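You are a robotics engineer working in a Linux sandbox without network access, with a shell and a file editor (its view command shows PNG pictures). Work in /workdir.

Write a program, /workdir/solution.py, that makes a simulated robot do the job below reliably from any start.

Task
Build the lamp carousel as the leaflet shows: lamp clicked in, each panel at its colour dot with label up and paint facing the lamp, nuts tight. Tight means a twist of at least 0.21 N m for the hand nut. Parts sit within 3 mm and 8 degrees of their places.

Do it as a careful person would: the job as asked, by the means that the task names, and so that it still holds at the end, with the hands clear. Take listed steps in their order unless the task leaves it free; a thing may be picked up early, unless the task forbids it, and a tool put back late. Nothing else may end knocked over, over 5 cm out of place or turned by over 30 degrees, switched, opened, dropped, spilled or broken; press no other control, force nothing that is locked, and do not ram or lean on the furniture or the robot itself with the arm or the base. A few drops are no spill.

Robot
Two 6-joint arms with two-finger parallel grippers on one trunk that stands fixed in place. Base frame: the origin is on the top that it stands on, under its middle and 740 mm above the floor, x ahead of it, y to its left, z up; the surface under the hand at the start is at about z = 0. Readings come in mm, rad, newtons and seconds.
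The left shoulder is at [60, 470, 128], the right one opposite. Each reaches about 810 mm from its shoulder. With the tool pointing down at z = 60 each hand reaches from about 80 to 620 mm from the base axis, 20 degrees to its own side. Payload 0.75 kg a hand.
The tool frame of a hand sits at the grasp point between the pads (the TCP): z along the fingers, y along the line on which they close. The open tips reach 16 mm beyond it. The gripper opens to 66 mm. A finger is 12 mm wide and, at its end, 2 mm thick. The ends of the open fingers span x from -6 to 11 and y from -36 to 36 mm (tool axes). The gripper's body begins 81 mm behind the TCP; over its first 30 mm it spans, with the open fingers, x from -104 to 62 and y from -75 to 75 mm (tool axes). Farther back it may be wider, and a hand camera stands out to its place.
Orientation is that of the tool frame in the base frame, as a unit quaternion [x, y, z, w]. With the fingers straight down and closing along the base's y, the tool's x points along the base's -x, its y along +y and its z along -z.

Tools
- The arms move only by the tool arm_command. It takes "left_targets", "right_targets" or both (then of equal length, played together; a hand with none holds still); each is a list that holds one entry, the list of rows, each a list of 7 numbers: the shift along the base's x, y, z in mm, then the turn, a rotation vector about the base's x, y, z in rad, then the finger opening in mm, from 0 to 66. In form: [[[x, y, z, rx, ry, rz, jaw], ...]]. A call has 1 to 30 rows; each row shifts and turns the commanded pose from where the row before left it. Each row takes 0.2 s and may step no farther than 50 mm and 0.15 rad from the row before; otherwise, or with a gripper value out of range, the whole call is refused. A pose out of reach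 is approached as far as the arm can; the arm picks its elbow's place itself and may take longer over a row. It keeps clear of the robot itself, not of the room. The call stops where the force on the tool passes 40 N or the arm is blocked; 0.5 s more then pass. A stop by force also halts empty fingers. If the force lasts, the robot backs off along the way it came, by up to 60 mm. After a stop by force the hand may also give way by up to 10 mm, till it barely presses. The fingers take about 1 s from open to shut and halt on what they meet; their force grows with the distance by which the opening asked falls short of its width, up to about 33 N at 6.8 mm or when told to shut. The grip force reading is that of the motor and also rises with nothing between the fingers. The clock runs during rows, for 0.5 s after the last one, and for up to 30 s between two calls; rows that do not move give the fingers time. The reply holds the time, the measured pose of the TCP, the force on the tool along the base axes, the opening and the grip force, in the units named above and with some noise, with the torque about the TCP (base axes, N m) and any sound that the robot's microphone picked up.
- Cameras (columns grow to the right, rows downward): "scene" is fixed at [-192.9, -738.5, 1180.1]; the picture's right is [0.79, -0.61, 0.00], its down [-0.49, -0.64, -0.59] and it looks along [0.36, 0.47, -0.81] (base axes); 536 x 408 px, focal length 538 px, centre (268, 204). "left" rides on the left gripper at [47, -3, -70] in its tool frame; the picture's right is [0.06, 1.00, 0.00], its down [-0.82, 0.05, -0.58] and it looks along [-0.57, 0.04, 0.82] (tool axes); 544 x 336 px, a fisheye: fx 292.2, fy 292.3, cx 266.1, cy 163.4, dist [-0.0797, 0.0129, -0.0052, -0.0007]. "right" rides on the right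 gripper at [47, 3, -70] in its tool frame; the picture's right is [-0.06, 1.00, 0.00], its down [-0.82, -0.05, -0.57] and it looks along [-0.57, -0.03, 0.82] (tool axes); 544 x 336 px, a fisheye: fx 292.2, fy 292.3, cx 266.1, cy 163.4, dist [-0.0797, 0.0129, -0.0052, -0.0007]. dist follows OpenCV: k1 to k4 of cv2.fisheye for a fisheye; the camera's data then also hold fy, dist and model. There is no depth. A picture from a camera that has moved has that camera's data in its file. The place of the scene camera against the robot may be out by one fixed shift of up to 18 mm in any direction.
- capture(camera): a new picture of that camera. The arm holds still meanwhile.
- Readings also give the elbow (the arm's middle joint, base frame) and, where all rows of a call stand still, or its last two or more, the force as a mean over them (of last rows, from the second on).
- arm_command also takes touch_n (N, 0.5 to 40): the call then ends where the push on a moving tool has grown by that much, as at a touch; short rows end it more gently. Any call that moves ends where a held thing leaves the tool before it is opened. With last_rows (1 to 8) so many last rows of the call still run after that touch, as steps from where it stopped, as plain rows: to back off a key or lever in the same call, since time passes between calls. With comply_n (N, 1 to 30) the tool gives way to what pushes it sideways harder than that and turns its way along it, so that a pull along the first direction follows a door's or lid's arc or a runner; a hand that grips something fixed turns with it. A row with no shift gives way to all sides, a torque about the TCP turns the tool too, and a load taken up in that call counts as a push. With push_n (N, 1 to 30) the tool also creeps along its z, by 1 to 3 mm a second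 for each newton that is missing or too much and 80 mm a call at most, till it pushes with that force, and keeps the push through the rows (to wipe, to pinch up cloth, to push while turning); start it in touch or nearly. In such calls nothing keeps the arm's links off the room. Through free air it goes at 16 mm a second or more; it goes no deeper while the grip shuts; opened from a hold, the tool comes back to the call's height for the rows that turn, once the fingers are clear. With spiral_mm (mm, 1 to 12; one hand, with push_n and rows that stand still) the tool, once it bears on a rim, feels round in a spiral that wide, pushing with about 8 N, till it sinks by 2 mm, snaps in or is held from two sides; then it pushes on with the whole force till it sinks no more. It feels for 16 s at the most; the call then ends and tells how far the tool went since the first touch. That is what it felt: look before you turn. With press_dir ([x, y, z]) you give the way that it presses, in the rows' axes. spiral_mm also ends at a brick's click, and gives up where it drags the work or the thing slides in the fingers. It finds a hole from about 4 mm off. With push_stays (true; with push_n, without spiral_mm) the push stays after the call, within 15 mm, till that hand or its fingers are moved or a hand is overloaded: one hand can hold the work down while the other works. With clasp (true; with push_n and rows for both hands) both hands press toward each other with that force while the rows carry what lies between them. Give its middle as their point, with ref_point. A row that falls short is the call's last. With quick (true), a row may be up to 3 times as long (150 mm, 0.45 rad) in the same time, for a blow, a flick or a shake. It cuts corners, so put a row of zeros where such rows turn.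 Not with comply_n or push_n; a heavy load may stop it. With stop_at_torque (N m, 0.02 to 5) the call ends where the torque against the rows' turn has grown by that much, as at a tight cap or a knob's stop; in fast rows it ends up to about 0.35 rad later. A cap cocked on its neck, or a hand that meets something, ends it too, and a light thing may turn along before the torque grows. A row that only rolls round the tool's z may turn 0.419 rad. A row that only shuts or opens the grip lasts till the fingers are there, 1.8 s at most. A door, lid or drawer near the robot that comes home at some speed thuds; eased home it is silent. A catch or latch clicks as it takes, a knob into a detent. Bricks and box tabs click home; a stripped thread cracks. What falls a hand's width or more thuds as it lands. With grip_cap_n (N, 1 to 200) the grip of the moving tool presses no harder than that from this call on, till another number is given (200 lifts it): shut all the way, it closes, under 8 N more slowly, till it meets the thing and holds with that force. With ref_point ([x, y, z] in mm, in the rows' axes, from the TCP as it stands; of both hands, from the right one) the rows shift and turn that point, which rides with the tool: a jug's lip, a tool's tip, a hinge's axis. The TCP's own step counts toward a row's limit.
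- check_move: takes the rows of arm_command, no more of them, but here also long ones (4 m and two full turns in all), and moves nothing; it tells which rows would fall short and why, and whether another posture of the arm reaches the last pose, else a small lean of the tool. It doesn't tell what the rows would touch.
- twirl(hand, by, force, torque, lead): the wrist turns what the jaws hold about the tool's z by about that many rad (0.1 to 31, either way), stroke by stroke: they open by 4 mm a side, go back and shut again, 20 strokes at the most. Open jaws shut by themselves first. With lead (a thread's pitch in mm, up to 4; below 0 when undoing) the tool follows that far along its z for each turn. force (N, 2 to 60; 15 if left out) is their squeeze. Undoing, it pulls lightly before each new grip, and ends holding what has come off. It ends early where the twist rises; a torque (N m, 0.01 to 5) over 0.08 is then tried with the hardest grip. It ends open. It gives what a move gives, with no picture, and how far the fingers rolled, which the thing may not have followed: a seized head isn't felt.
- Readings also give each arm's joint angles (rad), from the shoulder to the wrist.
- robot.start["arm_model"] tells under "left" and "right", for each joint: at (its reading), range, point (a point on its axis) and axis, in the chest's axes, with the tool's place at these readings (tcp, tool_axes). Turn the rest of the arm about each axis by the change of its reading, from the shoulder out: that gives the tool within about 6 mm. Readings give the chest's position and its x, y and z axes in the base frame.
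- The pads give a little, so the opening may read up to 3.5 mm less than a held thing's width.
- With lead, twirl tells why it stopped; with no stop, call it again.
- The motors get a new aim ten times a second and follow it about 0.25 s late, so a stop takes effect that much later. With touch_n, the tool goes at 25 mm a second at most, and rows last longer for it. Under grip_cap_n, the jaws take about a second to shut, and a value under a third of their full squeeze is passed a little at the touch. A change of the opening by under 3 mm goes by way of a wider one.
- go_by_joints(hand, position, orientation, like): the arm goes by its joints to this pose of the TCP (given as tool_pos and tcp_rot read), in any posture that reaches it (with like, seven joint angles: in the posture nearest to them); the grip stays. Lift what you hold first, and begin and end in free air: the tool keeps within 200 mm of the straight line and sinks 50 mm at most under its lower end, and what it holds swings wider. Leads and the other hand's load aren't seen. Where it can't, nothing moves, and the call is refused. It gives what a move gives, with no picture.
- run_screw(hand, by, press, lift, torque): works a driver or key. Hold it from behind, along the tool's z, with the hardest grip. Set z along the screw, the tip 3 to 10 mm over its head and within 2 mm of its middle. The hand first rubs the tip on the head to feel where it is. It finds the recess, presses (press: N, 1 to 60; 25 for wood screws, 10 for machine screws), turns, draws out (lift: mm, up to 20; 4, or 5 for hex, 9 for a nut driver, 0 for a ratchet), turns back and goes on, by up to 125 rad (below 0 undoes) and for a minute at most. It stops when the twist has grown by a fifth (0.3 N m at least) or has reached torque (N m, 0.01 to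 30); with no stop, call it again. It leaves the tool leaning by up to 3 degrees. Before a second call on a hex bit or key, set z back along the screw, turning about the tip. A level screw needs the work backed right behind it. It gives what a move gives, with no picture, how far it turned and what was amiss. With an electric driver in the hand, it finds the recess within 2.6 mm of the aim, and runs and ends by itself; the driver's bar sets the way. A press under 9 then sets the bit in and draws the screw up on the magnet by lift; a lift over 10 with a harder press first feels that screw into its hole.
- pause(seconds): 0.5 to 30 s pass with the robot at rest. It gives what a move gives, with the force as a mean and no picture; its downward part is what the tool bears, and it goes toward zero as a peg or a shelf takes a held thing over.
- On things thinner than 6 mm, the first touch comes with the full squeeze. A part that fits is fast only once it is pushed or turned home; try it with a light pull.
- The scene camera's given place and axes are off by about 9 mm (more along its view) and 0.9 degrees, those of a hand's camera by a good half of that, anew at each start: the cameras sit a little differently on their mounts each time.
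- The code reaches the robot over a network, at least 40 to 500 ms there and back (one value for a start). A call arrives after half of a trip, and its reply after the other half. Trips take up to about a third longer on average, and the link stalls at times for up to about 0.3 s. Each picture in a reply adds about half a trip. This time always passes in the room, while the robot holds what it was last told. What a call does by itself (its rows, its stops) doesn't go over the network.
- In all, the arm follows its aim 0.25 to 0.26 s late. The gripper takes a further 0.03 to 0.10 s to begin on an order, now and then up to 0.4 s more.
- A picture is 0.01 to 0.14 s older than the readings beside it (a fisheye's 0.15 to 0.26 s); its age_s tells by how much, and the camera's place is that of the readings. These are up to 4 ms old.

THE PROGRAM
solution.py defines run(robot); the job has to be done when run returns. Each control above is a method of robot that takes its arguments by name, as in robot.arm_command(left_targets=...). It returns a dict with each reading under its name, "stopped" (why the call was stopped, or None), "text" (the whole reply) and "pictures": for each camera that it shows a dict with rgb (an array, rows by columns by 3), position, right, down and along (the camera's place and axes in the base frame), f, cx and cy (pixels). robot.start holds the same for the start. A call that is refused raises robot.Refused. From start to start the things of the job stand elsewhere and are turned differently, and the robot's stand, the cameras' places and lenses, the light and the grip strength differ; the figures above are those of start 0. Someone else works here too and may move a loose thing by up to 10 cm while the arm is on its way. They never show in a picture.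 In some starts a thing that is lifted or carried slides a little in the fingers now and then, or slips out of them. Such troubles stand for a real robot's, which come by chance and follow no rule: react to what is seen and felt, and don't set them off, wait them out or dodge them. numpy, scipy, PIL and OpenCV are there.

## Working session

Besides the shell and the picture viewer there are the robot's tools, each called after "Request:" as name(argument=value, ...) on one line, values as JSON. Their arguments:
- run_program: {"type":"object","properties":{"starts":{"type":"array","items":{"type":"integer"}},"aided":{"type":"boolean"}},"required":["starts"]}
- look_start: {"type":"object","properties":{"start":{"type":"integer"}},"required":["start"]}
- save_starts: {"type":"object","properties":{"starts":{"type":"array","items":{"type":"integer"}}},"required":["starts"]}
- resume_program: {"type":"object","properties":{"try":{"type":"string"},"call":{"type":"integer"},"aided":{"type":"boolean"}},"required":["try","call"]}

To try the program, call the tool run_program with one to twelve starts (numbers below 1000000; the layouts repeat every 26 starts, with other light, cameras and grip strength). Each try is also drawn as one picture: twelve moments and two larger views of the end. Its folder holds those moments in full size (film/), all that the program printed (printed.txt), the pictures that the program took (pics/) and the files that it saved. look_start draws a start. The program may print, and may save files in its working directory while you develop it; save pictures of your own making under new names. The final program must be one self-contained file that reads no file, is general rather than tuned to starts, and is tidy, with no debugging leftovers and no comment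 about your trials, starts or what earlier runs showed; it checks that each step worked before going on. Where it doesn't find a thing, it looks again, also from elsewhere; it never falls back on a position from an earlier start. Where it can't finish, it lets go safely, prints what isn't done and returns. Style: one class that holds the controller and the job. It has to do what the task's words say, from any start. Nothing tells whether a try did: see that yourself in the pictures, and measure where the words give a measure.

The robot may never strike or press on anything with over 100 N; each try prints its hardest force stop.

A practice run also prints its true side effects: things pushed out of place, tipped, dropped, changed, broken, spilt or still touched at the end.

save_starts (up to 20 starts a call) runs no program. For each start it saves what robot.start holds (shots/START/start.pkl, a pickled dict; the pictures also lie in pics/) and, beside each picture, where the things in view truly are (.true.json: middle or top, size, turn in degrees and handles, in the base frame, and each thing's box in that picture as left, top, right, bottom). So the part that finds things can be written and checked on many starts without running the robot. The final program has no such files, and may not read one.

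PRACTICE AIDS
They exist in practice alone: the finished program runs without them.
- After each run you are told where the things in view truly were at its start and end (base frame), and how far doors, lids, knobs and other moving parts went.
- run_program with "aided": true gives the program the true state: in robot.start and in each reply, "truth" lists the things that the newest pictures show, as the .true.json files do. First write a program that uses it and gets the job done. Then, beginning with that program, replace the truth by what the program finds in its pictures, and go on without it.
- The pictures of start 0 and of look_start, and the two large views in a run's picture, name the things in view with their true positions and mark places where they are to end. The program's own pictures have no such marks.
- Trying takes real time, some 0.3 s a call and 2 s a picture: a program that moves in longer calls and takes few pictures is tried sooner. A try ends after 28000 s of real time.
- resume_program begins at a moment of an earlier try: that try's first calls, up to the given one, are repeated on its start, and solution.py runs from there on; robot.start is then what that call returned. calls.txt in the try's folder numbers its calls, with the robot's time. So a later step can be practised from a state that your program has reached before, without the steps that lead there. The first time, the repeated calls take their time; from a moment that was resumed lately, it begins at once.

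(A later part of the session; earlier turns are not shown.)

```bash
cd /workdir; cat src/a_geom.py src/b_vision.py
```

```text
"""Builds the lamp carousel with both arms, guided by the two hand cameras.

Every thing, each hand and each camera has a pose in one tree, and one Kalman filter holds the errors of all of them
together with the errors of the arms. Pictures correct the filter by matching the edges of known shapes. Lengths are
in mm, angles in rad, and a pose is a 4 x 4 matrix.
"""
from contextlib import suppress
from functools import lru_cache
from itertools import product
from types import SimpleNamespace as Record

import cv2
import numpy as np
from scipy.optimize import linear_sum_assignment
from scipy.spatial.transform import Rotation

X, Y, Z = np.eye(3)
DEG = np.pi / 180


# ---------------------------------------------------------------- poses

def pose(rotation=np.eye(3), place=(0, 0, 0)):
    rotation, place = np.asarray(rotation), np.asarray(place)
    out = np.zeros(np.broadcast_shapes(rotation.shape[:-2], place.shape[:-1]) + (4, 4))
    out[..., :3, :3], out[..., :3, 3], out[..., 3, 3] = rotation, place, 1
    return out


def shift(*place):
    return pose(place=np.stack(np.broadcast_arrays(*place), -1))


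def spin(axis, angle):
    out = np.zeros(np.shape(angle) + (4, 4)) + np.eye(4)
    i, j = (axis + 1) % 3, (axis + 2) % 3
    out[..., i, i] = out[..., j, j] = np.cos(angle)
    out[..., j, i], out[..., i, j] = np.sin(angle), -np.sin(angle)
    return out


def inverse(frame):
    back = np.swapaxes(frame[..., :3, :3], -1, -2)
    return pose(back, -(back @ frame[..., :3, 3:])[..., 0])


def apply(frame, points):
    return np.asarray(points) @ np.swapaxes(frame[..., :3, :3], -1, -2) + (
        frame[..., None, :3, 3] if np.ndim(points) > 1 else frame[..., :3, 3])


def from_twist(twist):
    return pose(Rotation.from_rotvec(twist[3:]).as_matrix(), twist[:3])


def to_twist(frame):
    return np.r_[frame[:3, 3], Rotation.from_matrix(frame[:3, :3]).as_rotvec()]


def adjoint(frame):
    """Carries a twist from the axes of a frame to those of its parent."""
    turn = frame[:3, :3]
    return np.block([[turn, np.cross(frame[:3, 3], turn.T).T], [np.zeros((3, 3)), turn]])


def spread(*sigmas):
    return np.diag(np.square(sigmas))


def length(vectors):
    return np.sqrt(np.einsum("...i,...i", vectors, vectors))


def unit(vectors):
    return vectors / np.maximum(length(vectors), 1e-9)[..., None]


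def heading(vector):
    return np.arctan2(vector[..., 1], vector[..., 0])


def wrapped(angle, period=2 * np.pi):
    return (angle + period / 2) % period - period / 2


def tilt(frame):
    return np.arccos(np.clip(frame[2, 2], -1, 1))


def pointing(yaw, lean):
    """A tool that points down, leaning out towards yaw, with its camera on the side that it leans from."""
    return spin(2, yaw) @ spin(1, np.pi - lean)


# ---------------------------------------------------------------- the arms

SHOULDER = {"left": np.array([60, 470, 128.]), "right": np.array([60, -470, 128.])}
UPPER_ARM, FOREARM, WRIST_TO_TOOL = np.array([59.55, 0, 300]), np.array([0, 0, 300.]), 199.7
JOINT_AXES = (2, 1, 1, 2, 1, 2)
JOINT_LOW = np.array([-2.9, -1.75, 0.3, -2.95, 0.3, -2.95])
JOINT_HIGH = np.array([2.9, 1.17, 2.95, 2.95, 2.13, 2.95])
# The errors of an arm: its stand, joint zeros, two links, and a rest that changes with the posture.
STAND, ZEROS, LINK2, LINK3, DRIFT = slice(0, 6), slice(6, 12), slice(12, 15), slice(15, 18), slice(18, 24)
ARM_SIGMA = np.repeat([3.2, 0.004, 0.005, 0.031, 2.0, 1.0, 0.7, 0.003], 3)
MOUNT_SIGMA = (3, 3, 5.5, 0.006, 0.006, 0.006)
MASSES = {3: 0.88, 4: 0.96, 7: 0.5}
SOFTNESS = np.array([0, 24, 24, 84, 54, 0]) * 1e-6
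FRICTION = np.array([4.9, 4.0, 4.4, 0.9, 1.2, 4.8]) * 1e-3
LOAD_FRICTION = np.array([0, 11, 7.6, 32, 11, 0]) * 1e-6


def chain(side, joints, errors=np.zeros(24)):
    """The frames of an arm: its stand, its six joints and its tool."""
    angles = joints + errors[ZEROS]
    links = {2: UPPER_ARM + errors[LINK2], 3: FOREARM + errors[LINK3]}
    frames = [pose(place=SHOULDER[side]) @ from_twist(errors[STAND])]
    for k, axis in enumerate(JOINT_AXES):
        joint = spin(axis, angles[..., k])
        joint[..., :3, 3] = links.get(k, 0)
        frames.append(frames[-1] @ joint)
    return frames + [frames[-1] @ (shift(0, 0, WRIST_TO_TOOL) @ from_twist(errors[DRIFT]))]


def joint_twists(frames):
    return np.array([np.r_[np.cross(f[:3, 3], f[:3, a]), f[:3, a]] for f, a in zip(frames[1:], JOINT_AXES)]).T


def solve_joints(side, tool):
    """The joint angles for a tool pose, and how much farther the arm could stretch."""
    wrist = tool[..., :3, 3] - WRIST_TO_TOOL * tool[..., :3, 2] - SHOULDER[side]
    upper, fore, knee = length(UPPER_ARM), length(FOREARM), np.arctan2(UPPER_ARM[0], UPPER_ARM[2])
    span, swing = length(wrist), heading(wrist)
    bend = np.arccos(np.clip((span ** 2 - upper ** 2 - fore ** 2) / (2 * upper * fore), -1, 1))
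    lift = np.arctan2(length(wrist[..., :2]), wrist[..., 2]) - np.arctan2(fore * np.sin(bend), upper + fore * np.cos(bend))
    rest = spin(1, -lift - bend) @ spin(2, -swing) @ tool
    joints = (swing, lift - knee, bend + knee, heading(rest[..., :3, 2]), np.arccos(np.clip(rest[..., 2, 2], -1, 1)),
              np.arctan2(rest[..., 2, 1], -rest[..., 2, 0]))
    return np.stack(joints, -1), upper + fore - span


def within_reach(side, tool):
    """A tool pose, drawn back to the shoulder if the arm would have to stretch fully for it."""
    outward = unit(tool[:3, 3] - WRIST_TO_TOOL * tool[:3, 2] - SHOULDER[side])
    return pose(place=outward * min(0, solve_joints(side, tool)[1] - 2)) @ tool


def trailing(side, joints):
    """How far the command has to lead each joint against the arm's weight, and by how much more against its friction."""
    frames, load = chain(side, joints), np.zeros(np.shape(joints))
    for k, axis in enumerate(JOINT_AXES):
        for link, mass in MASSES.items():
            lever = frames[link][..., :3, 3] - frames[k + 1][..., :3, 3]
            load[..., k] += (link > k + 1) * mass * (np.cross(lever, Z) * frames[k + 1][..., :3, axis]).sum(-1)
    return SOFTNESS * load, FRICTION + LOAD_FRICTION * abs(load)


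# ---------------------------------------------------------------- solids

def box(x, y, z):
    """A box between the given limits along each axis."""
    limits = np.array([x, y, z], float)
    return Record(frame=pose(place=limits.mean(1)), half=abs(np.diff(limits)[:, 0]) / 2, round=False)


def drum(radius, bottom, top):
    return Record(frame=shift(0, 0, (bottom + top) / 2), half=np.array([radius, radius, (top - bottom) / 2]), round=True)


def placed(frame, solids):
    return [Record(frame=frame @ solid.frame, half=solid.half, round=solid.round) for solid in solids]


def copies(frames, solid):
    return [placed(frame, [solid])[0] for frame in frames]


def distance_to(solid, points):
    near = abs((points - solid.frame[:3, 3]) @ solid.frame[:3, :3])
    if solid.round:
        near[:, 0], near[:, 1] = np.hypot(near[:, 0], near[:, 1]), -1e3
    near -= solid.half
    return length(np.maximum(near, 0)) + np.minimum(near.max(1), 0)


def clearance(centres, radii, solids, enough=30):
    """For each set of balls, the least gap to the solids and to the table."""
    points = centres.reshape(-1, 3)
    reach = np.broadcast_to(radii, centres.shape[:-1]).ravel()
    gaps = np.minimum(points[:, 2] - reach, enough)
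    low, high = (points - (reach + enough)[:, None]).T.copy(), (points + (reach + enough)[:, None]).T.copy()
    for solid in solids:
        middle, size = solid.frame[:3, 3], abs(solid.frame[:3, :3]) @ solid.half
        near = np.flatnonzero(low[2] < middle[2] + size[2])
        for k in (1, 0):
            near = near[(low[k, near] < middle[k] + size[k]) & (high[k, near] > middle[k] - size[k])]
        gaps[near] = np.minimum(gaps[near], distance_to(solid, points[near]) - reach[near])
    return gaps.reshape(centres.shape[:-1]).min(-1)


def sight(eye, points, solids, grow=0.0):
    """How far the eye sees towards each point before a solid is in the way."""
    out, ways = np.full(len(points), np.inf), unit(points - eye).T
    for solid in solids:
        start, rays = (eye - solid.frame[:3, 3]) @ solid.frame[:3, :3], solid.frame[:3, :3].T @ ways + 1e-9
        half = solid.half + grow
        middle, depth = -start[:, None] / rays, abs(half[:, None] / rays)
        enter, leave = (middle - depth).max(0), (middle + depth).min(0)
        if solid.round:
            a, b = rays[0] ** 2 + rays[1] ** 2, start[:2] @ rays[:2]
            root = np.sqrt(np.maximum(b * b - a * (start[:2] @ start[:2] - half[0] ** 2), 0))
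            enter, leave = np.maximum(enter, (-b - root) / a), np.minimum(leave, (-b + root) / a)
        out = np.where((enter < leave) & (leave > 0) & (enter < out), enter, out)
    return out


def hidden(eye, points, solids, grow=0.0):
    return sight(eye, points, solids, grow) < length(points - eye) - 0.8 - 2 * max(grow, 0)


def balls(solids, largest=18):
    """Rows of x, y, z and radius that fill the solids."""
    out = []
    for solid in solids:
        radius = min(solid.half.min(), solid.half[0] if solid.round and solid.half[0] < solid.half[2] else largest)
        room = solid.half - radius
        steps = [np.linspace(-r, r, 1 + int(np.ceil(2 * r / max(radius, 9)))) for r in room]
        points = np.array(list(product(*steps)))
        if solid.round:
            points[:, :2] *= np.minimum(1, room[0] / np.maximum(length(points[:, :2]), 1e-9))[:, None]
        out.append(np.c_[apply(solid.frame, points), np.full(len(points), radius)])
    return np.vstack(out)


def surface_points(solids, rng, count=60):
    """Points on the skin of some solids, the normals there, and a third as many points a little way off."""
    def gap(points):
        return np.min([distance_to(solid, points) for solid in solids], 0)

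    filling = balls(solids)
    cloud = rng.uniform((filling[:, :3] - filling[:, 3:]).min(0) - 14, (filling[:, :3] + filling[:, 3:]).max(0) + 14, (40000, 3))
    skin = cloud[abs(gap(cloud) + 0.6) < 0.6][:count]
    normals = unit(np.stack([gap(skin + 0.1 * axis) - gap(skin - 0.1 * axis) for axis in np.eye(3)], 1))
    return skin, normals, cloud[gap(cloud) > 9][:count // 3]


def climb(score, frames, pivots, rng):
    """Nudges many poses towards a higher score, keeping ever fewer. Returns the best three that lie apart."""
    scores = score(frames)
    for step, keep in zip(np.geomspace(25, 3, 60), np.geomspace(400, 20, 60).astype(int)):
        order = np.argsort(-scores)[:800]
        places = frames[order, :3, 3]
        crowd = np.tril(length(places[:, None] - places) < 20, -1).sum(1)
        frames = frames[order[np.argsort(0.004 * crowd - scores[order])[:keep]]]
        nudges = rng.normal(size=(keep * 6, 6)) * rng.uniform(0, 1, (keep * 6, 6)) ** 2 * step * np.repeat([1, 1.2 / length(pivots).max()], 3)
        nudges[::6], about = 0, pose(place=rng.choice(pivots, keep * 6))
        tries = np.repeat(frames, 6, 0) @ about @ pose(Rotation.from_rotvec(nudges[:, 3:]).as_matrix(), nudges[:, :3]) @ inverse(about)
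        scores = score(tries).reshape(keep, 6)
        frames, scores = tries[6 * np.arange(keep) + scores.argmax(1)], scores.max(1)
    frames = frames[np.argsort(-scores)]
    return frames[~np.tril(length(frames[:, None, :3, 3] - frames[:, :3, 3]) < 12, -1).any(1)][:3]


def hand_solids(opening):
    """The body of a gripper, in its tool frame."""
    wide = opening / 2 + 45
    return [box((-36, 34), (-wide, wide), (-84, -43)), box((-35, 35), (-80, 80), (-113, -79)),
            box((30, 66), (-22, 22), (-100, -60)), box((-117, -30), (-40, 40), (-157, -80)), drum(42, -245, -105)]


def finger_solids(opening):
    return [box((-2 - 0.37 * up, 8 + 0.25 * up), (side * opening / 2, side * (opening / 2 + 2 + 0.44 * up)), (16 - up, 31 - up))
            for side in (-1, 1) for up in (15, 30, 45, 60)]


def finger_balls(opening):
    """Points on the outside of the two wedge-shaped fingers."""
    out = []
    for side, up in product((-1, 1), (0, 5, 10, 16, 23, 31, 40, 50)):
        xs = np.linspace(-2 - 0.37 * up, 8 + 0.25 * up, 3 + up // 14)
        ys = np.linspace(0.1 * up, 2 + 0.44 * up, 2 + up // 20)
        out += [(x, side * (opening / 2 + y), 16 - up, 0) for x, y in product(xs, ys)]
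    return np.array(out)


def hand_gaps(tools, opening, solids, fingers=True):
    """The least gap between a hand at each of these poses and the solids, with no table."""
    own, aloft = np.vstack([balls(hand_solids(opening))] + [finger_balls(opening)] * fingers), shift(0, 0, 1000)
    return clearance(apply(aloft @ tools, own[:, :3]), own[:, 3], placed(aloft, solids))


# ---------------------------------------------------------------- pictures

# A cue is a mix of red, green and blue that is higher on a thing than beside it. An edge names two, and either may show.
CUES = {"light": lambda r, g, b: (r + g + b) / 3, "dark": lambda r, g, b: -(r + g + b) / 3, "warm": lambda r, g, b: 0.7 * (r - b),
        "blue": lambda r, g, b: b - (r + g) / 2, "red": lambda r, g, b: 0.7 * (r - g), "not mat": lambda r, g, b: r - 2 * g + b,
        "glassy": lambda r, g, b: -6 * np.hypot(r - g + 25, b - g - 22), "vivid": lambda *rgb: np.ptp(rgb, 0),
        "dull": lambda *rgb: -np.ptp(rgb, 0)}
EITHER = ("light", "dark")
# A tint is a colour against the mat's, in logarithms: lightness, red against green, blue against green.
MAT, GREY = np.array([136., 168., 146.]), np.array([0.18, 0.11])
TINTS = {"mat": ((-0.5, 0.15), (-0.05, 0.06), (-0.04, 0.03)), "black": ((-3, -0.45), (0.08, 0.25), (0.02, 0.18)),
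         "white": ((-0.05, 1), (0.14, 0.3), (0, 0.16)), "glassy": ((-0.35, -0.08), (-0.08, 0.06), (0.07, 0.16)),
         "amber": ((-0.9, -0.2), (0.15, 0.6), (-0.9, -0.22)), "blue": ((-1.1, -0.35), (-0.4, -0.1), (0.45, 0.8)),
         "red": ((-0.6, 0), (0.8, 1.5), (0, 0.25)), "pale": ((-0.45, 1), (0.09, 0.32), (-0.03, 0.2))}
HUES = {"yellow": -78, "blue": 117, "orange": -44, "green": -147, "purple": 60, "red": -4}


def edge_points(points, along, outward, cue):
    """Rows of a point, the way of its edge, the way off the thing, and two cues."""
    cues = [list(CUES).index(name) for name in ((cue, cue) if isinstance(cue, str) else cue)]
    return np.hstack([np.broadcast_to(part, (len(points), np.shape(part)[-1])) for part in (points, along, outward, cues)])


def line(start, end, outward, cue, count, trim=0.06):
    start, way = np.array(start, float), np.subtract(end, start)
    return edge_points(start + np.linspace(trim, 1 - trim, count)[:, None] * way, unit(way), np.array(outward), cue)


def rim(radius, height, cue, count, centre=(0, 0)):
    """A level circle with the thing inside it, or with a negative radius the edge of a hole."""
    outward = spin(2, np.arange(count) * 2 * np.pi / count)[:, :3, 0]
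    return edge_points(np.r_[centre, height] + radius * outward, np.cross(Z, outward), outward, cue)


def facing(edges, eye):
    """Which of the edges have their outward side turned to the eye."""
    return ((eye - edges[:, :3]) * edges[:, 6:9]).sum(1) > 0


def flanks(eye, radius, bottom, top, cue, count):
    """The two sides of an upright cylinder's outline."""
    if length(eye[:2]) < 1.05 * radius:
        return np.zeros((0, 11))
    turn = np.arccos(radius / length(eye[:2]))
    ways = [spin(2, heading(eye) + side * turn)[:3, 0] for side in (-1, 1)]
    return np.vstack([line(radius * way + bottom * Z, radius * way + top * Z, way, cue, count) for way in ways])


def end_arc(eye, radius, height, up, cue, count):
    """The part of a cylinder's top (up = 1) or bottom (up = -1) rim that belongs to its outline."""
    edges = rim(radius, height, cue, count)
    edges = edges[facing(edges, eye) != (up * (eye[2] - height) > 0)]
    edges[:, 6:9] += up * Z
    return edges


def drum_outline(eye, radius, bottom, top, cue, around, along):
    return np.vstack([flanks(eye, radius, bottom, top, cue, along), end_arc(eye, radius, top, 1, cue, around),
                      end_arc(eye, radius, bottom, -1, cue, around)])


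def box_outline(eye, solid, cue, spacing, creases=False):
    local, axes, out = apply(inverse(solid.frame), eye), np.eye(3), []
    for k, a, b in product(range(3), (-1, 1), (-1, 1)):
        i, j = (k + 1) % 3, (k + 2) % 3
        if 0 < int(a * local[i] > solid.half[i]) + (b * local[j] > solid.half[j]) < 2 + creases:
            outward, along = a * axes[i] + b * axes[j], axes[k] * solid.half[k]
            middle, count = outward * solid.half, int(2 * solid.half[k] / spacing) + 2
            out.append(line(middle - along, middle + along, outward, cue, count, 0.6 / count))
    return moved(solid.frame, np.vstack(out + [np.zeros((0, 11))]))


def moved(frame, edges):
    turn = frame[:3, :3].T
    return np.hstack([apply(frame, edges[:, :3]), edges[:, 3:6] @ turn, edges[:, 6:9] @ turn, edges[:, 9:]])


def project(lens, points):
    """Pixels of points that are given in a fisheye camera's frame."""
    aside = np.maximum(np.hypot(points[..., 0], points[..., 1]), 1e-9)
    angle = np.arctan2(aside, points[..., 2])
    scale = angle * np.polyval([*lens["dist"][::-1], 1], np.minimum(angle, 1.3) ** 2) / aside
    return points[..., :2] * scale[..., None] * (lens["f"], lens["fy"]) + (lens["cx"], lens["cy"])


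def pixel_rays(lens, pixels):
    aside = (pixels - (lens["cx"], lens["cy"])) / (lens["f"], lens["fy"]) + 1e-9
    angle = length(aside)
    for _ in range(3):
        angle = length(aside) / np.polyval([*lens["dist"][::-1], 1], angle ** 2)
    return np.c_[unit(aside) * np.sin(angle)[:, None], np.cos(angle)]


def mat_colour(rgb, otherwise):
    red, green, blue = rgb.transpose(2, 0, 1).astype(float)
    mat = rgb[(green > 1.12 * red) & (green < 1.45 * red) & (green > 1.02 * blue) & (green < 1.35 * blue) & (green > 80)]
    return np.median(mat, 0) if len(mat) > 4000 else otherwise


def tints_of(rgb):
    red, green, blue = (np.log((rgb[..., k] / float(MAT[k]) + 0.08) / 1.08) for k in range(3))
    return np.array([(red + green + blue) / 3, red - green, blue - green])


def likeness(tints, name):
    return np.exp(-sum(((tint - np.clip(tint, *limits)) / soft) ** 2 for tint, limits, soft in zip(tints, TINTS[name], (0.1, 0.04, 0.03))))


def paint_likeness(tints, name):
    colour = np.stack(tints[1:], -1) - GREY
    miss = wrapped(heading(colour) - HUES.get(name.split()[0], 0) * DEG)
    return np.exp(-(miss / 0.4) ** 4) * np.clip((length(colour) - 0.25) / 0.12, 0, 1)


def develop(picture, mat):
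    """A picture, balanced on the mat's colour, and the part of it that is of use."""
    rgb = cv2.GaussianBlur((picture["rgb"] * MAT / mat).astype(np.float32), (0, 0), 0.6)
    rows, columns = np.indices(rgb.shape[:2])
    free = np.hypot(columns - picture["cx"], rows - picture["cy"]) < 278
    free[:3] = free[-3:] = free[:, :3] = free[:, -3:] = False
    return Record(lens=picture, rgb=rgb, free=free)


def sample(image, pixels):
    return cv2.remap(image, pixels.astype(np.float32), None, cv2.INTER_LINEAR, borderMode=cv2.BORDER_REPLICATE)


def gradient(plane, blur):
    soft = cv2.GaussianBlur(plane, (0, 0), blur) * (blur / 50)
    return np.dstack([cv2.Sobel(soft, -1, 1, 0), cv2.Sobel(soft, -1, 0, 1)]).view(np.complex64)[..., 0]


def in_view(shot, pixels):
    column, row = (np.clip(pixels[..., k] + 0.5, 0, size - 1).astype(int) for k, size in enumerate(shot.free.shape[::-1]))
    return shot.free[row, column]


def edge_geometry(shot, edges, frame):
    """The pixels of edge points, their outward normals there, and how the pixels move with a twist of the thing."""
    points = apply(frame, edges[:, :3])
    pixels = project(shot.lens, points)
    slope = np.stack([(project(shot.lens, points + 0.05 * axis) - pixels) / 0.05 for axis in frame[:3, :3].T], -1)
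    along = unit((slope @ edges[:, 3:6, None])[..., 0])
    normals = along[:, ::-1] * (1, -1)
    normals *= np.where(((slope @ edges[:, 6:9, None])[..., 0] * normals).sum(1) < 0, -1, 1)[:, None]
    return pixels, normals, np.concatenate([slope, np.cross(edges[:, None, :3], slope)], 2)


def edge_offsets(shot, edges, pixels, normals, reach):
    """How far along its normal the best edge lies from each point, and how strong it is."""
    steps = np.arange(-reach - 1, reach + 1.1, 0.5)
    spots = pixels[:, None] + steps[:, None] * normals[:, None]
    colours = sum(sample(shot.rgb, spots + aside * normals[:, None, ::-1] * (1, -1)) for aside in (-1, 0, 1)) / 3
    profiles, each = np.array([cue(*cv2.split(colours)) for cue in CUES.values()]), np.arange(len(edges))
    profiles = profiles[edges[:, 9:].T.astype(int), each]
    fall, steps = (profiles[..., :-2] - profiles[..., 2:]).max(0), steps[1:-1]
    peaks = (fall[:, 1:-1] >= fall[:, 2:]) & (fall[:, 1:-1] > fall[:, :-2])
    worth = peaks * np.sqrt(np.maximum(fall[:, 1:-1], 0)) * np.exp(-0.5 * (steps[1:-1] / reach) ** 2)
    best = worth.argmax(1) + 1
    before, peak, after = (fall[each, best + k] for k in (-1, 0, 1))
    offsets = steps[best] + np.clip(0.25 * (before - after) / np.minimum(before - 2 * peak + after, -1e-6), -0.5, 0.5)
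    return offsets, np.clip((peak - 2.5) / 5, 0, 1) * (worth.max(1) > 0)


def rough_matches(shot, edges, frame, prior, rng):
    """A few likely twists of a thing, found by trying many that the prior allows."""
    edges = edges[np.unique(np.linspace(0, len(edges) - 1, 130).astype(int))]
    pixels, normals, slope = edge_geometry(shot, edges, frame)
    root = np.linalg.cholesky(prior)
    slope = (slope @ root).reshape(-1, 6)
    metric = slope.T @ slope / len(edges)
    scatter = np.sqrt(np.trace(metric))
    if scatter < 1:
        return [np.zeros(6)]
    height, width = shot.free.shape
    used, cues = np.unique(edges[:, 9:].T.astype(int), return_inverse=True)
    planes = [list(CUES.values())[cue](*cv2.split(shot.rgb)) for cue in used]
    gradients = {blur: np.array([gradient(plane, blur) for plane in planes]) for blur in (2.2, 1.0)}
    inward = -(normals[:, 0] - 1j * normals[:, 1]).astype(np.complex64)
    tries = rng.normal(size=(int(np.clip(25 * scatter ** 2, 400, 5000)), 6)) * 1.3
    stages = ((2.2, 3.0), (2.2, 2.0), (2.2, 1.2), (1.0, 0.8), (1.0, 0.5), (1.0, 0))
    for blur, step in stages[0 if scatter > 4 else 2:]:
        column, row = (np.clip(pixels[:, k] + 0.5 + tries @ slope[k::2].T, 0, size - 1).astype(int) for k, size in enumerate((width, height)))
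        answer = np.maximum(*[(gradients[blur][cue, row, column] * inward).real for cue in cues.reshape(2, -1)])
        score = 60 * (answer / (1 + abs(answer)) * shot.free[row, column]).mean(1) - 0.5 * (tries ** 2).sum(1)
        tries, kept = tries[np.argsort(-score)], []
        while len(tries) and len(kept) < (12 if step > 1 else 4):
            kept.append(tries[0])
            apart = tries - tries[0]
            tries = tries[(apart @ metric * apart).sum(1) > max(step, 1.3) ** 2]
        if step:
            jitter = np.linalg.cholesky(np.linalg.inv(metric / step ** 2 + 3 * np.eye(6)))
            tries = np.vstack([kept, np.repeat(kept, 600 // len(kept), 0) + rng.normal(size=(600 // len(kept) * len(kept), 6)) @ jitter.T * 0.7])
    return [root @ twist for twist in kept[:3]]


def edge_news(slope, normals, weight, offsets):
    """What offsets of edge points tell about a twist. Blur and light shift whole outlines, which is allowed for."""
    angle = heading(normals)
    bias = np.c_[1.5 + 0 * angle, 0.25 * np.stack([wave(k * angle) for wave in (np.cos, np.sin) for k in (1, 2)], 1)]
    both = np.c_[(normals[:, None] @ slope)[:, 0], offsets, bias]
    sums = both.T @ (both * weight[:, None]) * min(1, 6 / np.sqrt(len(both))) / 0.35 ** 2
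    taken = np.linalg.solve(sums[7:, 7:] + np.eye(5), sums[7:, :7])
    sums = sums[:7, :7] - sums[:7, 7:] @ taken
    return sums[:6, :6], sums[:6, 6], both[:, :7] - bias @ taken


def fine_match(shot, edges, frame, prior, twist, reaches):
    """The twist that lays the edges best on the picture, what the picture says about it, and the share that fits."""
    belief = np.linalg.inv(prior)
    for reach in reaches:
        pixels, normals, slope = edge_geometry(shot, edges, frame @ from_twist(twist))
        offsets, strength = edge_offsets(shot, edges, pixels, normals, reach)
        strength, miss = strength * in_view(shot, pixels), offsets
        for _ in range(3):
            news, pull, rest = edge_news(slope, normals, strength / (1 + (miss / (0.4 * reach)) ** 2) ** 2, offsets)
            step = np.linalg.solve(news + belief, pull - belief @ twist)
            miss = rest @ np.r_[-step, 1]
        twist = twist + step
    fits, surprise = strength * np.exp(-(miss / 1.1) ** 4), twist @ belief @ twist
    return Record(twist=twist, news=news, fits=fits, share=fits.mean(), surprise=surprise, score=60 * fits.mean() - 0.5 * surprise)
```

```bash
cd /workdir; cat src/c_parts.py
```

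```text
# ---------------------------------------------------------------- the parts
# A part's frame lies at the middle of its underside. The base's x points to the yellow dot, a panel's x out of its back.

PLATE, HUB_TOP, SOCKET_TOP, HOLDER_TOP, ROD_TOP, ROD_CIRCLE, PAINT_TOP = 16.0, 24.0, 30.0, 32.0, 153.0, 93.0, 100.0
SLOTS = {colour: spin(2, k * 60 * DEG) @ shift(78, 0, PLATE) for k, colour in enumerate(HUES)}
RODS = [spin(2, angle * DEG) @ shift(ROD_CIRCLE, 0, 0) for angle in (30, 150, 270)]
DOT = np.array([18., 0, 0])
ALL_TURNS = spin(2, np.arange(24) * 15 * DEG)
SHEET = spin(1, 30 * DEG)
HOLDER = box((-5.45, 5.45), (-28.9, 28.9), (0, HOLDER_TOP - PLATE))
RACK_SLOTS = [shift(x, y, 8) for x, y in product((-38, 38), (62, 0, -62))]
RACK_PEGS = [shift(0, y, 6) for y in (78, 26, -26, -78)]
SOLIDS = {
    "base": [drum(107, 0, PLATE), drum(20, PLATE, HUB_TOP), drum(11.75, PLATE, SOCKET_TOP),
             *copies(SLOTS.values(), HOLDER), *copies(RODS, drum(4, PLATE, ROD_TOP))],
    "leaflet": [box((0, 190), (-212, 212), (0, 3)), *placed(SHEET, [box((-6, 12), (-216, 216), (0, 305))])],
    "panel rack": [box((-57, 57), (-91, 91), (0, 8)), *copies(RACK_SLOTS, HOLDER)],
    "lamp rack": [box((-25, 25), (-102, 102), (0, 6)), *placed(RACK_PEGS[0], [drum(9, 0, 14)]), *copies(RACK_PEGS[1:], drum(4, 0, 30))],
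    "ring stand": [box((-104, 104), (-8, 8), (0, 14)), box((-8, 8), (-104, 104), (0, 14))],
    "lamp": [drum(3, 0, 126), drum(7, 14, 110)],
    "narrow tube": [drum(15, 0, 114)],
    "wide tube": [drum(23.5, 0, 114)],
    "lid": [drum(20, 0, 7), drum(25, 7, 17)],
    "panel": [box((-1.5, 1.5), (-25, 25), (0, 120))],
    "spacer": [drum(7, 0, 122)],
    "ring": copies(spin(2, np.arange(12) * 30 * DEG), box((66, 102), (-20, 20), (0, 6))),
    "nut": [drum(7.3, 0, 5), drum(13, 5, 16)],
}


def base_edges(eye):
    out = [rim(107, PLATE, "not mat", 72), rim(11.75, SOCKET_TOP, "light", 24), rim(-4.1, SOCKET_TOP - 1, "light", 12),
           end_arc(eye, 19.9, HUB_TOP, 1, "dark", 30)]
    for slot in SLOTS.values():
        local = apply(inverse(slot), eye)
        holder = box_outline(local, HOLDER, "dark", 5)
        edges = [holder[holder[:, 2] > 4], rim(8.25, 0, "vivid", 16, DOT[:2])]
        for side in (-1, 1):
            if -side * local[0] > -0.3 * local[2] and abs(local[0]) < 0.9 * local[2]:
                edges.append(line((side * 2.6, -22, 13.9), (side * 2.6, 22, 13.9), side * X, "dark", 8))
        out.append(moved(slot, np.vstack(edges)))
    return np.vstack(out)


def panel_rack_edges(eye):
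    return box_outline(eye, SOLIDS["panel rack"][0], "dark", 5)


def lamp_rack_edges(eye):
    return box_outline(eye, SOLIDS["lamp rack"][0], "dark", 5)


def lamp_edges(eye):
    return np.vstack([flanks(eye, 2.9, 111, 124, "warm", 6), end_arc(eye, 2.3, 125.7, 1, "warm", 10),
                      flanks(eye, 3.8, 2, 13, "warm", 8), end_arc(eye, 2.8, 0, -1, "warm", 12),
                      flanks(eye, 5.6, 28, 92, ("not mat", "light"), 20),
                      drum_outline(eye, 6.8, 93.5, 109.3, EITHER, 14, 5), drum_outline(eye, 6.8, 14.7, 26.5, EITHER, 14, 5)])


def narrow_tube_edges(eye):
    return drum_outline(eye, 14.7, 0, 114, "glassy", 40, 26)


def wide_tube_edges(eye):
    return drum_outline(eye, 23.5, 0, 114, "warm", 48, 26)


def lid_edges(eye):
    face = rim(-15, 0, EITHER, 40) if eye[2] < 0 else end_arc(eye, 4.4, 16, -1, "dark", 16)
    return np.vstack([drum_outline(eye, 24.8, 7.3, 16.8, ("light", "dull"), 60, 3), face])


def panel_edges(eye):
    edges = box_outline(eye, SOLIDS["panel"][0], EITHER, 4, creases=True)
    if eye[0] > -0.2 * length(eye - 60 * Z):
        return edges
    corners, paint = np.array([(-1.5, -25, 0), (-1.5, 25, 0), (-1.5, 25, PAINT_TOP), (-1.5, -25, PAINT_TOP)]), ("vivid", "dark")
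    return np.vstack([edges[edges[:, 2] > PAINT_TOP + 2], *(line(corners[k - 1], corners[k], way, paint, count) for k, way, count in
                                                  zip(range(4), (-Y, -Z, Y, Z), (24, 12, 24, 12)))])


def spacer_edges(eye):
    return drum_outline(eye, 7, 0, 122, "blue", 24, 28)


def ring_edges(eye):
    inner = rim(-66, 6, "red", 60)
    inner[facing(inner, eye), 2] = 0
    return np.vstack([drum_outline(eye, 104, 0, 6, "red", 90, 0), inner, *(rim(-5, 5, "red", 14, rod[:2, 3]) for rod in RODS)])


def nut_edges(eye):
    """The outline of the star-shaped knob, and of its collar when seen from the side."""
    star, out = spin(2, np.arange(16) * np.pi / 8)[:, :3, 0] * np.tile((14, 11.8), 8)[:, None], []
    for start, end in zip(star, np.roll(star, -1, 0)):
        up = -1 if (eye @ unit(start + end) > 13) == (eye[2] > 16) else 1
        level = (10.5 + 5.5 * up) * Z
        out.append(line(start + level, end + level, unit(np.cross(end - start, Z)) + 0.3 * up * Z, "dark", 3, 0.2))
    bearings, elevation = wrapped(heading(star - eye) - heading(-eye)), np.arctan2(abs(eye[2] - 10), length(eye[:2]))
    if elevation < 75 * DEG:
        out += [line(tip + 5 * Z, tip + 16 * Z, unit(tip), "dark", 6, 0.15) for tip in star[[bearings.argmin(), bearings.argmax()]]]
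    if elevation < 35 * DEG:
        out += [flanks(eye, 7.3, 0, 4, "dark", 3), end_arc(eye, 7.3, 0, -1, "dark", 20)]
    return np.vstack(out)


def finger_edges(opening):
    out = []
    for side in (-1, 1):
        back, front, far, side_low, side_high = np.array(
            [(-2, -0.08, 16), (7.8, -0.04, 16), (-20.6, 5.1, -35), (7.8, 1.9, 16), (18.9, 26.3, -40)]) * (1, side, 1) + side * opening / 2 * Y
        out += [line(back, far, -X, "dark", 24), line(back, front, Z, "dark", 8, 0.2), line(side_low, side_high, (1, 0.3 * side, 0.3), "dark", 20)]
    return np.vstack(out)


EDGES = {"base": base_edges, "panel rack": panel_rack_edges, "lamp rack": lamp_rack_edges, "lamp": lamp_edges,
         "narrow tube": narrow_tube_edges, "wide tube": wide_tube_edges, "lid": lid_edges, "panel": panel_edges,
         "spacer": spacer_edges, "ring": ring_edges, "nut": nut_edges}


def circles(radii, heights, count=12):
    return np.vstack([rim(radius, height, "light", count)[:, :3] for radius, height in product(radii, heights)])


def lattice(xs, ys, zs):
    return np.array(list(product(xs, ys, zs)), float)


def fringe(x, y, z):
    """Points round a rectangle."""
    return np.vstack([lattice((-x, x), np.linspace(-y, y, 14), [z]), lattice(np.linspace(-x, x, int(14 * x / y)), (-y, y), [z])])


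# By what a thing is first found: groups of points that show a tint, and the turns that have to be tried.
MARKS = {
    "base": ([("white", circles((35, 55, 100), [PLATE])), ("mat", circles([118], [0], 36)),
              ("black", np.vstack([apply(slot, lattice([0], (-22, -8, 8, 22), [12])) for slot in SLOTS.values()]))], (0, 60, 4)),
    "leaflet": ([("white", apply(SHEET, np.vstack([lattice([0], np.linspace(-200, 200, 15), [12]), lattice([0], (-202, 202), range(30, 160, 20))]))),
                 ("mat", np.vstack([lattice([-10], np.linspace(-200, 200, 15), [0]), lattice(range(0, 70, 10), (-222, 222), [0])]))], (-40, 40, 2)),
    "panel rack": ([("black", fringe(51, 85, 8)), ("mat", fringe(67, 101, 0))], (0, 180, 3)),
    "lamp rack": ([("black", fringe(19, 96, 6)), ("mat", fringe(35, 112, 0)), ("blue", lattice([0], (-78, -26, 26), (40, 70, 100))),
                   ("black", lattice((-18, 18), (66, 80, 94), [6])), ("mat", lattice((-15, 0, 15), (-114, -130), [0]))], (0, 360, 3)),
    "ring": ([("red", circles((72, 98), [6], 18)), ("mat", circles([116], [0], 24))], (0, 1, 1)),
    "ring stand": ([(tint, np.vstack(apply(ALL_TURNS[::6], lattice((35, 45, 55), (-aside, aside), [12])))) for tint, aside in (("black", 5), ("mat", 16))], (0, 90, 3)),
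    "narrow tube": ([("glassy", circles([9], (12, 40, 72, 104), 6)), ("mat", circles([24], [0]))], (0, 1, 1)),
    "wide tube": ([("amber", circles([16], (12, 40, 72, 104), 6)), ("mat", circles([33], [0]))], (0, 1, 1)),
    "lid": ([("white", circles((12, 20), [16])), ("mat", circles([36], [0]))], (0, 1, 1)),
    "nut": ([("black", circles([8], [12], 8)), ("mat", circles([23], [4]))], (0, 1, 1)),
}
TINT_OF = {"base": "pale", "leaflet": "motley", "panel rack": "black", "lamp rack": "black", "ring stand": "black", "lamp": "pale",
           "narrow tube": "glassy", "wide tube": "amber", "lid": "pale", "panel": "pale", "spacer": "blue", "ring": "red", "nut": "black"}
MIDDLE = {"lamp": 60, "narrow tube": 57, "wide tube": 57, "lid": 12, "panel": 60, "spacer": 61, "ring": 3, "nut": 10.5}
EITHER_WAY_UP, SQUAT = ("narrow tube", "wide tube", "spacer", "ring"), ("lid", "nut")
ATTITUDES = np.array([spin(2, yaw * DEG) @ spin(1, lean * DEG) for lean in range(0, 181, 45)
                      for yaw in (range(0, 360, 45) if lean % 180 else (0, 15, 30))])
PANEL_CORNERS = np.array([(0, -25, -60), (0, 25, -60), (0, 25, 60), (0, -25, 60)])
PANEL_BORDER = np.vstack([np.linspace(PANEL_CORNERS[k - 1], PANEL_CORNERS[k], count, endpoint=False) for k, count in enumerate((10, 5, 10, 5))])


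def flips_about(middle):
    """A part as it is, and turned upside down about this height."""
    return shift(0, 0, middle) @ spin(0, np.array([0, np.pi])) @ shift(0, 0, -middle)


def tumbled(kind, aside, turn):
    """Doubt about a part that may lie in any way."""
    about = adjoint(shift(0, 0, MIDDLE[kind]))
    small = 3 if kind in SQUAT else 1
    return about @ spread(aside, aside, aside, small * turn, small * turn, {"panel": turn, "nut": 0.2, "ring": turn}.get(kind, 1e-4)) @ about.T


ROBOT_SOLIDS = [drum(55, 0, 60), drum(38, 0, 120), *placed(shift(0, 0, 100) @ spin(1, -18 * DEG), [drum(30, 0, 700)]),
                *(solid for place in SHOULDER.values() for solid in placed(shift(*place[:2], 0), [drum(112, 0, 22), drum(76, 0, 190)]))]


# ---------------------------------------------------------------- how the parts are held

PINCH, HOVER, LOOSELY = np.array([2.0, 0, 10.0]), 45, 6
SHIFTED = spread(5, 5, 0.02, 1e-4, 1e-4, 0.05)
# A panel has play in its slot. It stands upright, or leans to one side until it touches both walls.
STANCES = shift(np.array([0, 0.5, -0.5]), 0, 0) @ spin(1, np.array([0, -4.2, 4.2]) * DEG)
LEANS = np.array([0, 8, 16, 24, 32, 40, 50, -10, -20, -30, -40]) * DEG


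def steepness(tools):
    """Above zero where a tool points down enough. High above the table it may lie level."""
    return np.clip((tools[..., 2, 3] - 240) / 100, -0.4, 0.15) - tools[..., 2, 2]


def grips(places, yaws=(0,), leans=LEANS):
    """Tool poses in a part's frame that pinch it at one of these places."""
    return np.array([place @ pointing(yaw, lean) @ pose(place=-PINCH) for place, yaw, lean in product(places, yaws, leans)])


def holding(width, gap, force, options, turns=ALL_TURNS):
    """How wide a part is in the fingers, the gap on each side before they shut, and the turns that leave it alike."""
    return Record(width=width, opening=min(66, width + 2 * gap), force=force, grips=options, turns=turns)


ACROSS = (90 * DEG, -90 * DEG)
HOLDS = {
    "lamp": holding(14, 10, 200, grips([shift(0, 0, 101)])),
    "narrow tube": holding(30, 10, 20, grips([shift(0, 0, 100)])),
    "wide tube": holding(47, 10, 20, grips([shift(0, 0, 100)])),
    "lid": holding(50, 8, 20, grips([shift(0, 0, 12)])),
    "panel": holding(3, 10, 200, grips([shift(0, y, 108) for y in (0, -10, 10)], ACROSS), ALL_TURNS[:1]),
    "spacer": holding(14, 6, 200, grips([shift(0, 0, 106)])),
    "ring": holding(38, 10, 200, grips(ALL_TURNS @ shift(85, 0, 2), ACROSS, LEANS[[0, 2, 4, 8]]), ALL_TURNS[::8]),
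    "nut": holding(26, 9, 200, grips([shift(-1, 0, 11)], leans=np.array([0, 4, 8, 12, 16, 24, 32, 42, -12, -24]) * DEG)),
}


@lru_cache(maxsize=None)
def any_holds(kind):
    """Every way to pinch a part that keeps it clear of the palm. The lamp is only held by its caps."""
    usual, leans = HOLDS[kind], np.arange(-180, 180, 15) * DEG
    heights = {"lamp": (21, 101), "lid": [12], "nut": [11], "ring": [2]}.get(kind, np.linspace(14, 2 * MIDDLE[kind] - 14, 5))
    ways = [(usual.width, grips(shift(0, 0, heights), heading(ALL_TURNS[:, :3, 0]), leans))]
    if kind == "panel":
        by_edges = [grips(shift(0, 0, heights), (roll, roll + np.pi), leans) @ shift(0, 0, 25 * abs(roll)) for roll in (0, -0.17, 0.17, -0.35, 0.35)]
        ways = [(50, np.vstack(by_edges)), (3, grips(pose(place=lattice([0], (-13, 0, 13), heights)), ACROSS, leans))]
    elif kind == "ring":
        ways = [(usual.width, usual.grips)]
    return [holding(width, 8, usual.force, options[hand_gaps(options, width, SOLIDS[kind], False) > 8]) for width, options in ways]


# A nut runs down its rod by this many rad. The wrist's axis meets the pads at SPINDLE, and the hand sweeps SWEEP round it.
THREAD_START, LEAD, RUN_DOWN, TIGHT = 151.6, 1.25 / (2 * np.pi), 38.0, 0.21
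SPINDLE, SWEEP = np.array([1.6, 0, 10.0]), [drum(75, -84, -43), drum(124, -160, -79), drum(42, -245, -105)]


# Where a part that has caught on its opening is tried next.
FEELERS = np.array([(0, 0), (0, 0), (0, 0), (0.8, 0), (-0.8, 0), (0, 0), (0, 1), (0, -1), (0, 0), (1.5, 1), (-1.5, -1), (1.5, -1), (-1.5, 1)])


def seat_on(parent, local, *gates, lean=np.inf, slack=0):
    """A place for a part: the heights at which it passes an opening on its way down, and how far the tool may lean.

    Where a part has fallen, the fingertips may meet the table up to slack before they are fully round it.
    """
    return Record(parent=parent, local=local, gates=gates, lean=lean, slack=slack)


# ---------------------------------------------------------------- the table

CELL = 4.0
TABLE = (250, -70), (370, 560)
ROOM_WALLS = [box((640, 1000), (-900, 900), (0, 200))]
UNSEEN_WALLS = ROOM_WALLS + [box((-150, 640), (-640, 430), (0, 156)), box((470, 640), (-340, 220), (0, 275))]
# Where a hand looks over the table from, round after round: x, y to its own side, turn towards the middle and lean.
OVERLOOKS = (((230, 430, 90, -10), (120, 300, 20, -5), (300, 180, 70, 0), (330, 260, 150, -10)),
             ((400, 400, 40, -5), (60, 230, 80, 0), (180, 130, 10, -5), (260, 420, -40, -10)),
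             ((330, 330, 0, -15), (40, 260, 0, 10), (380, 260, 110, -15), (200, 250, 120, -10)))

STANDS_ALONE = ("narrow tube", "wide tube", "lid", "nut")
STEPS = ["lamp", "narrow tube", "wide tube", "lid", "blue panel", "yellow panel", "red panel", "orange panel", "green panel",
         "purple panel", *["spacer"] * 3, "ring", *["nut"] * 3]
```

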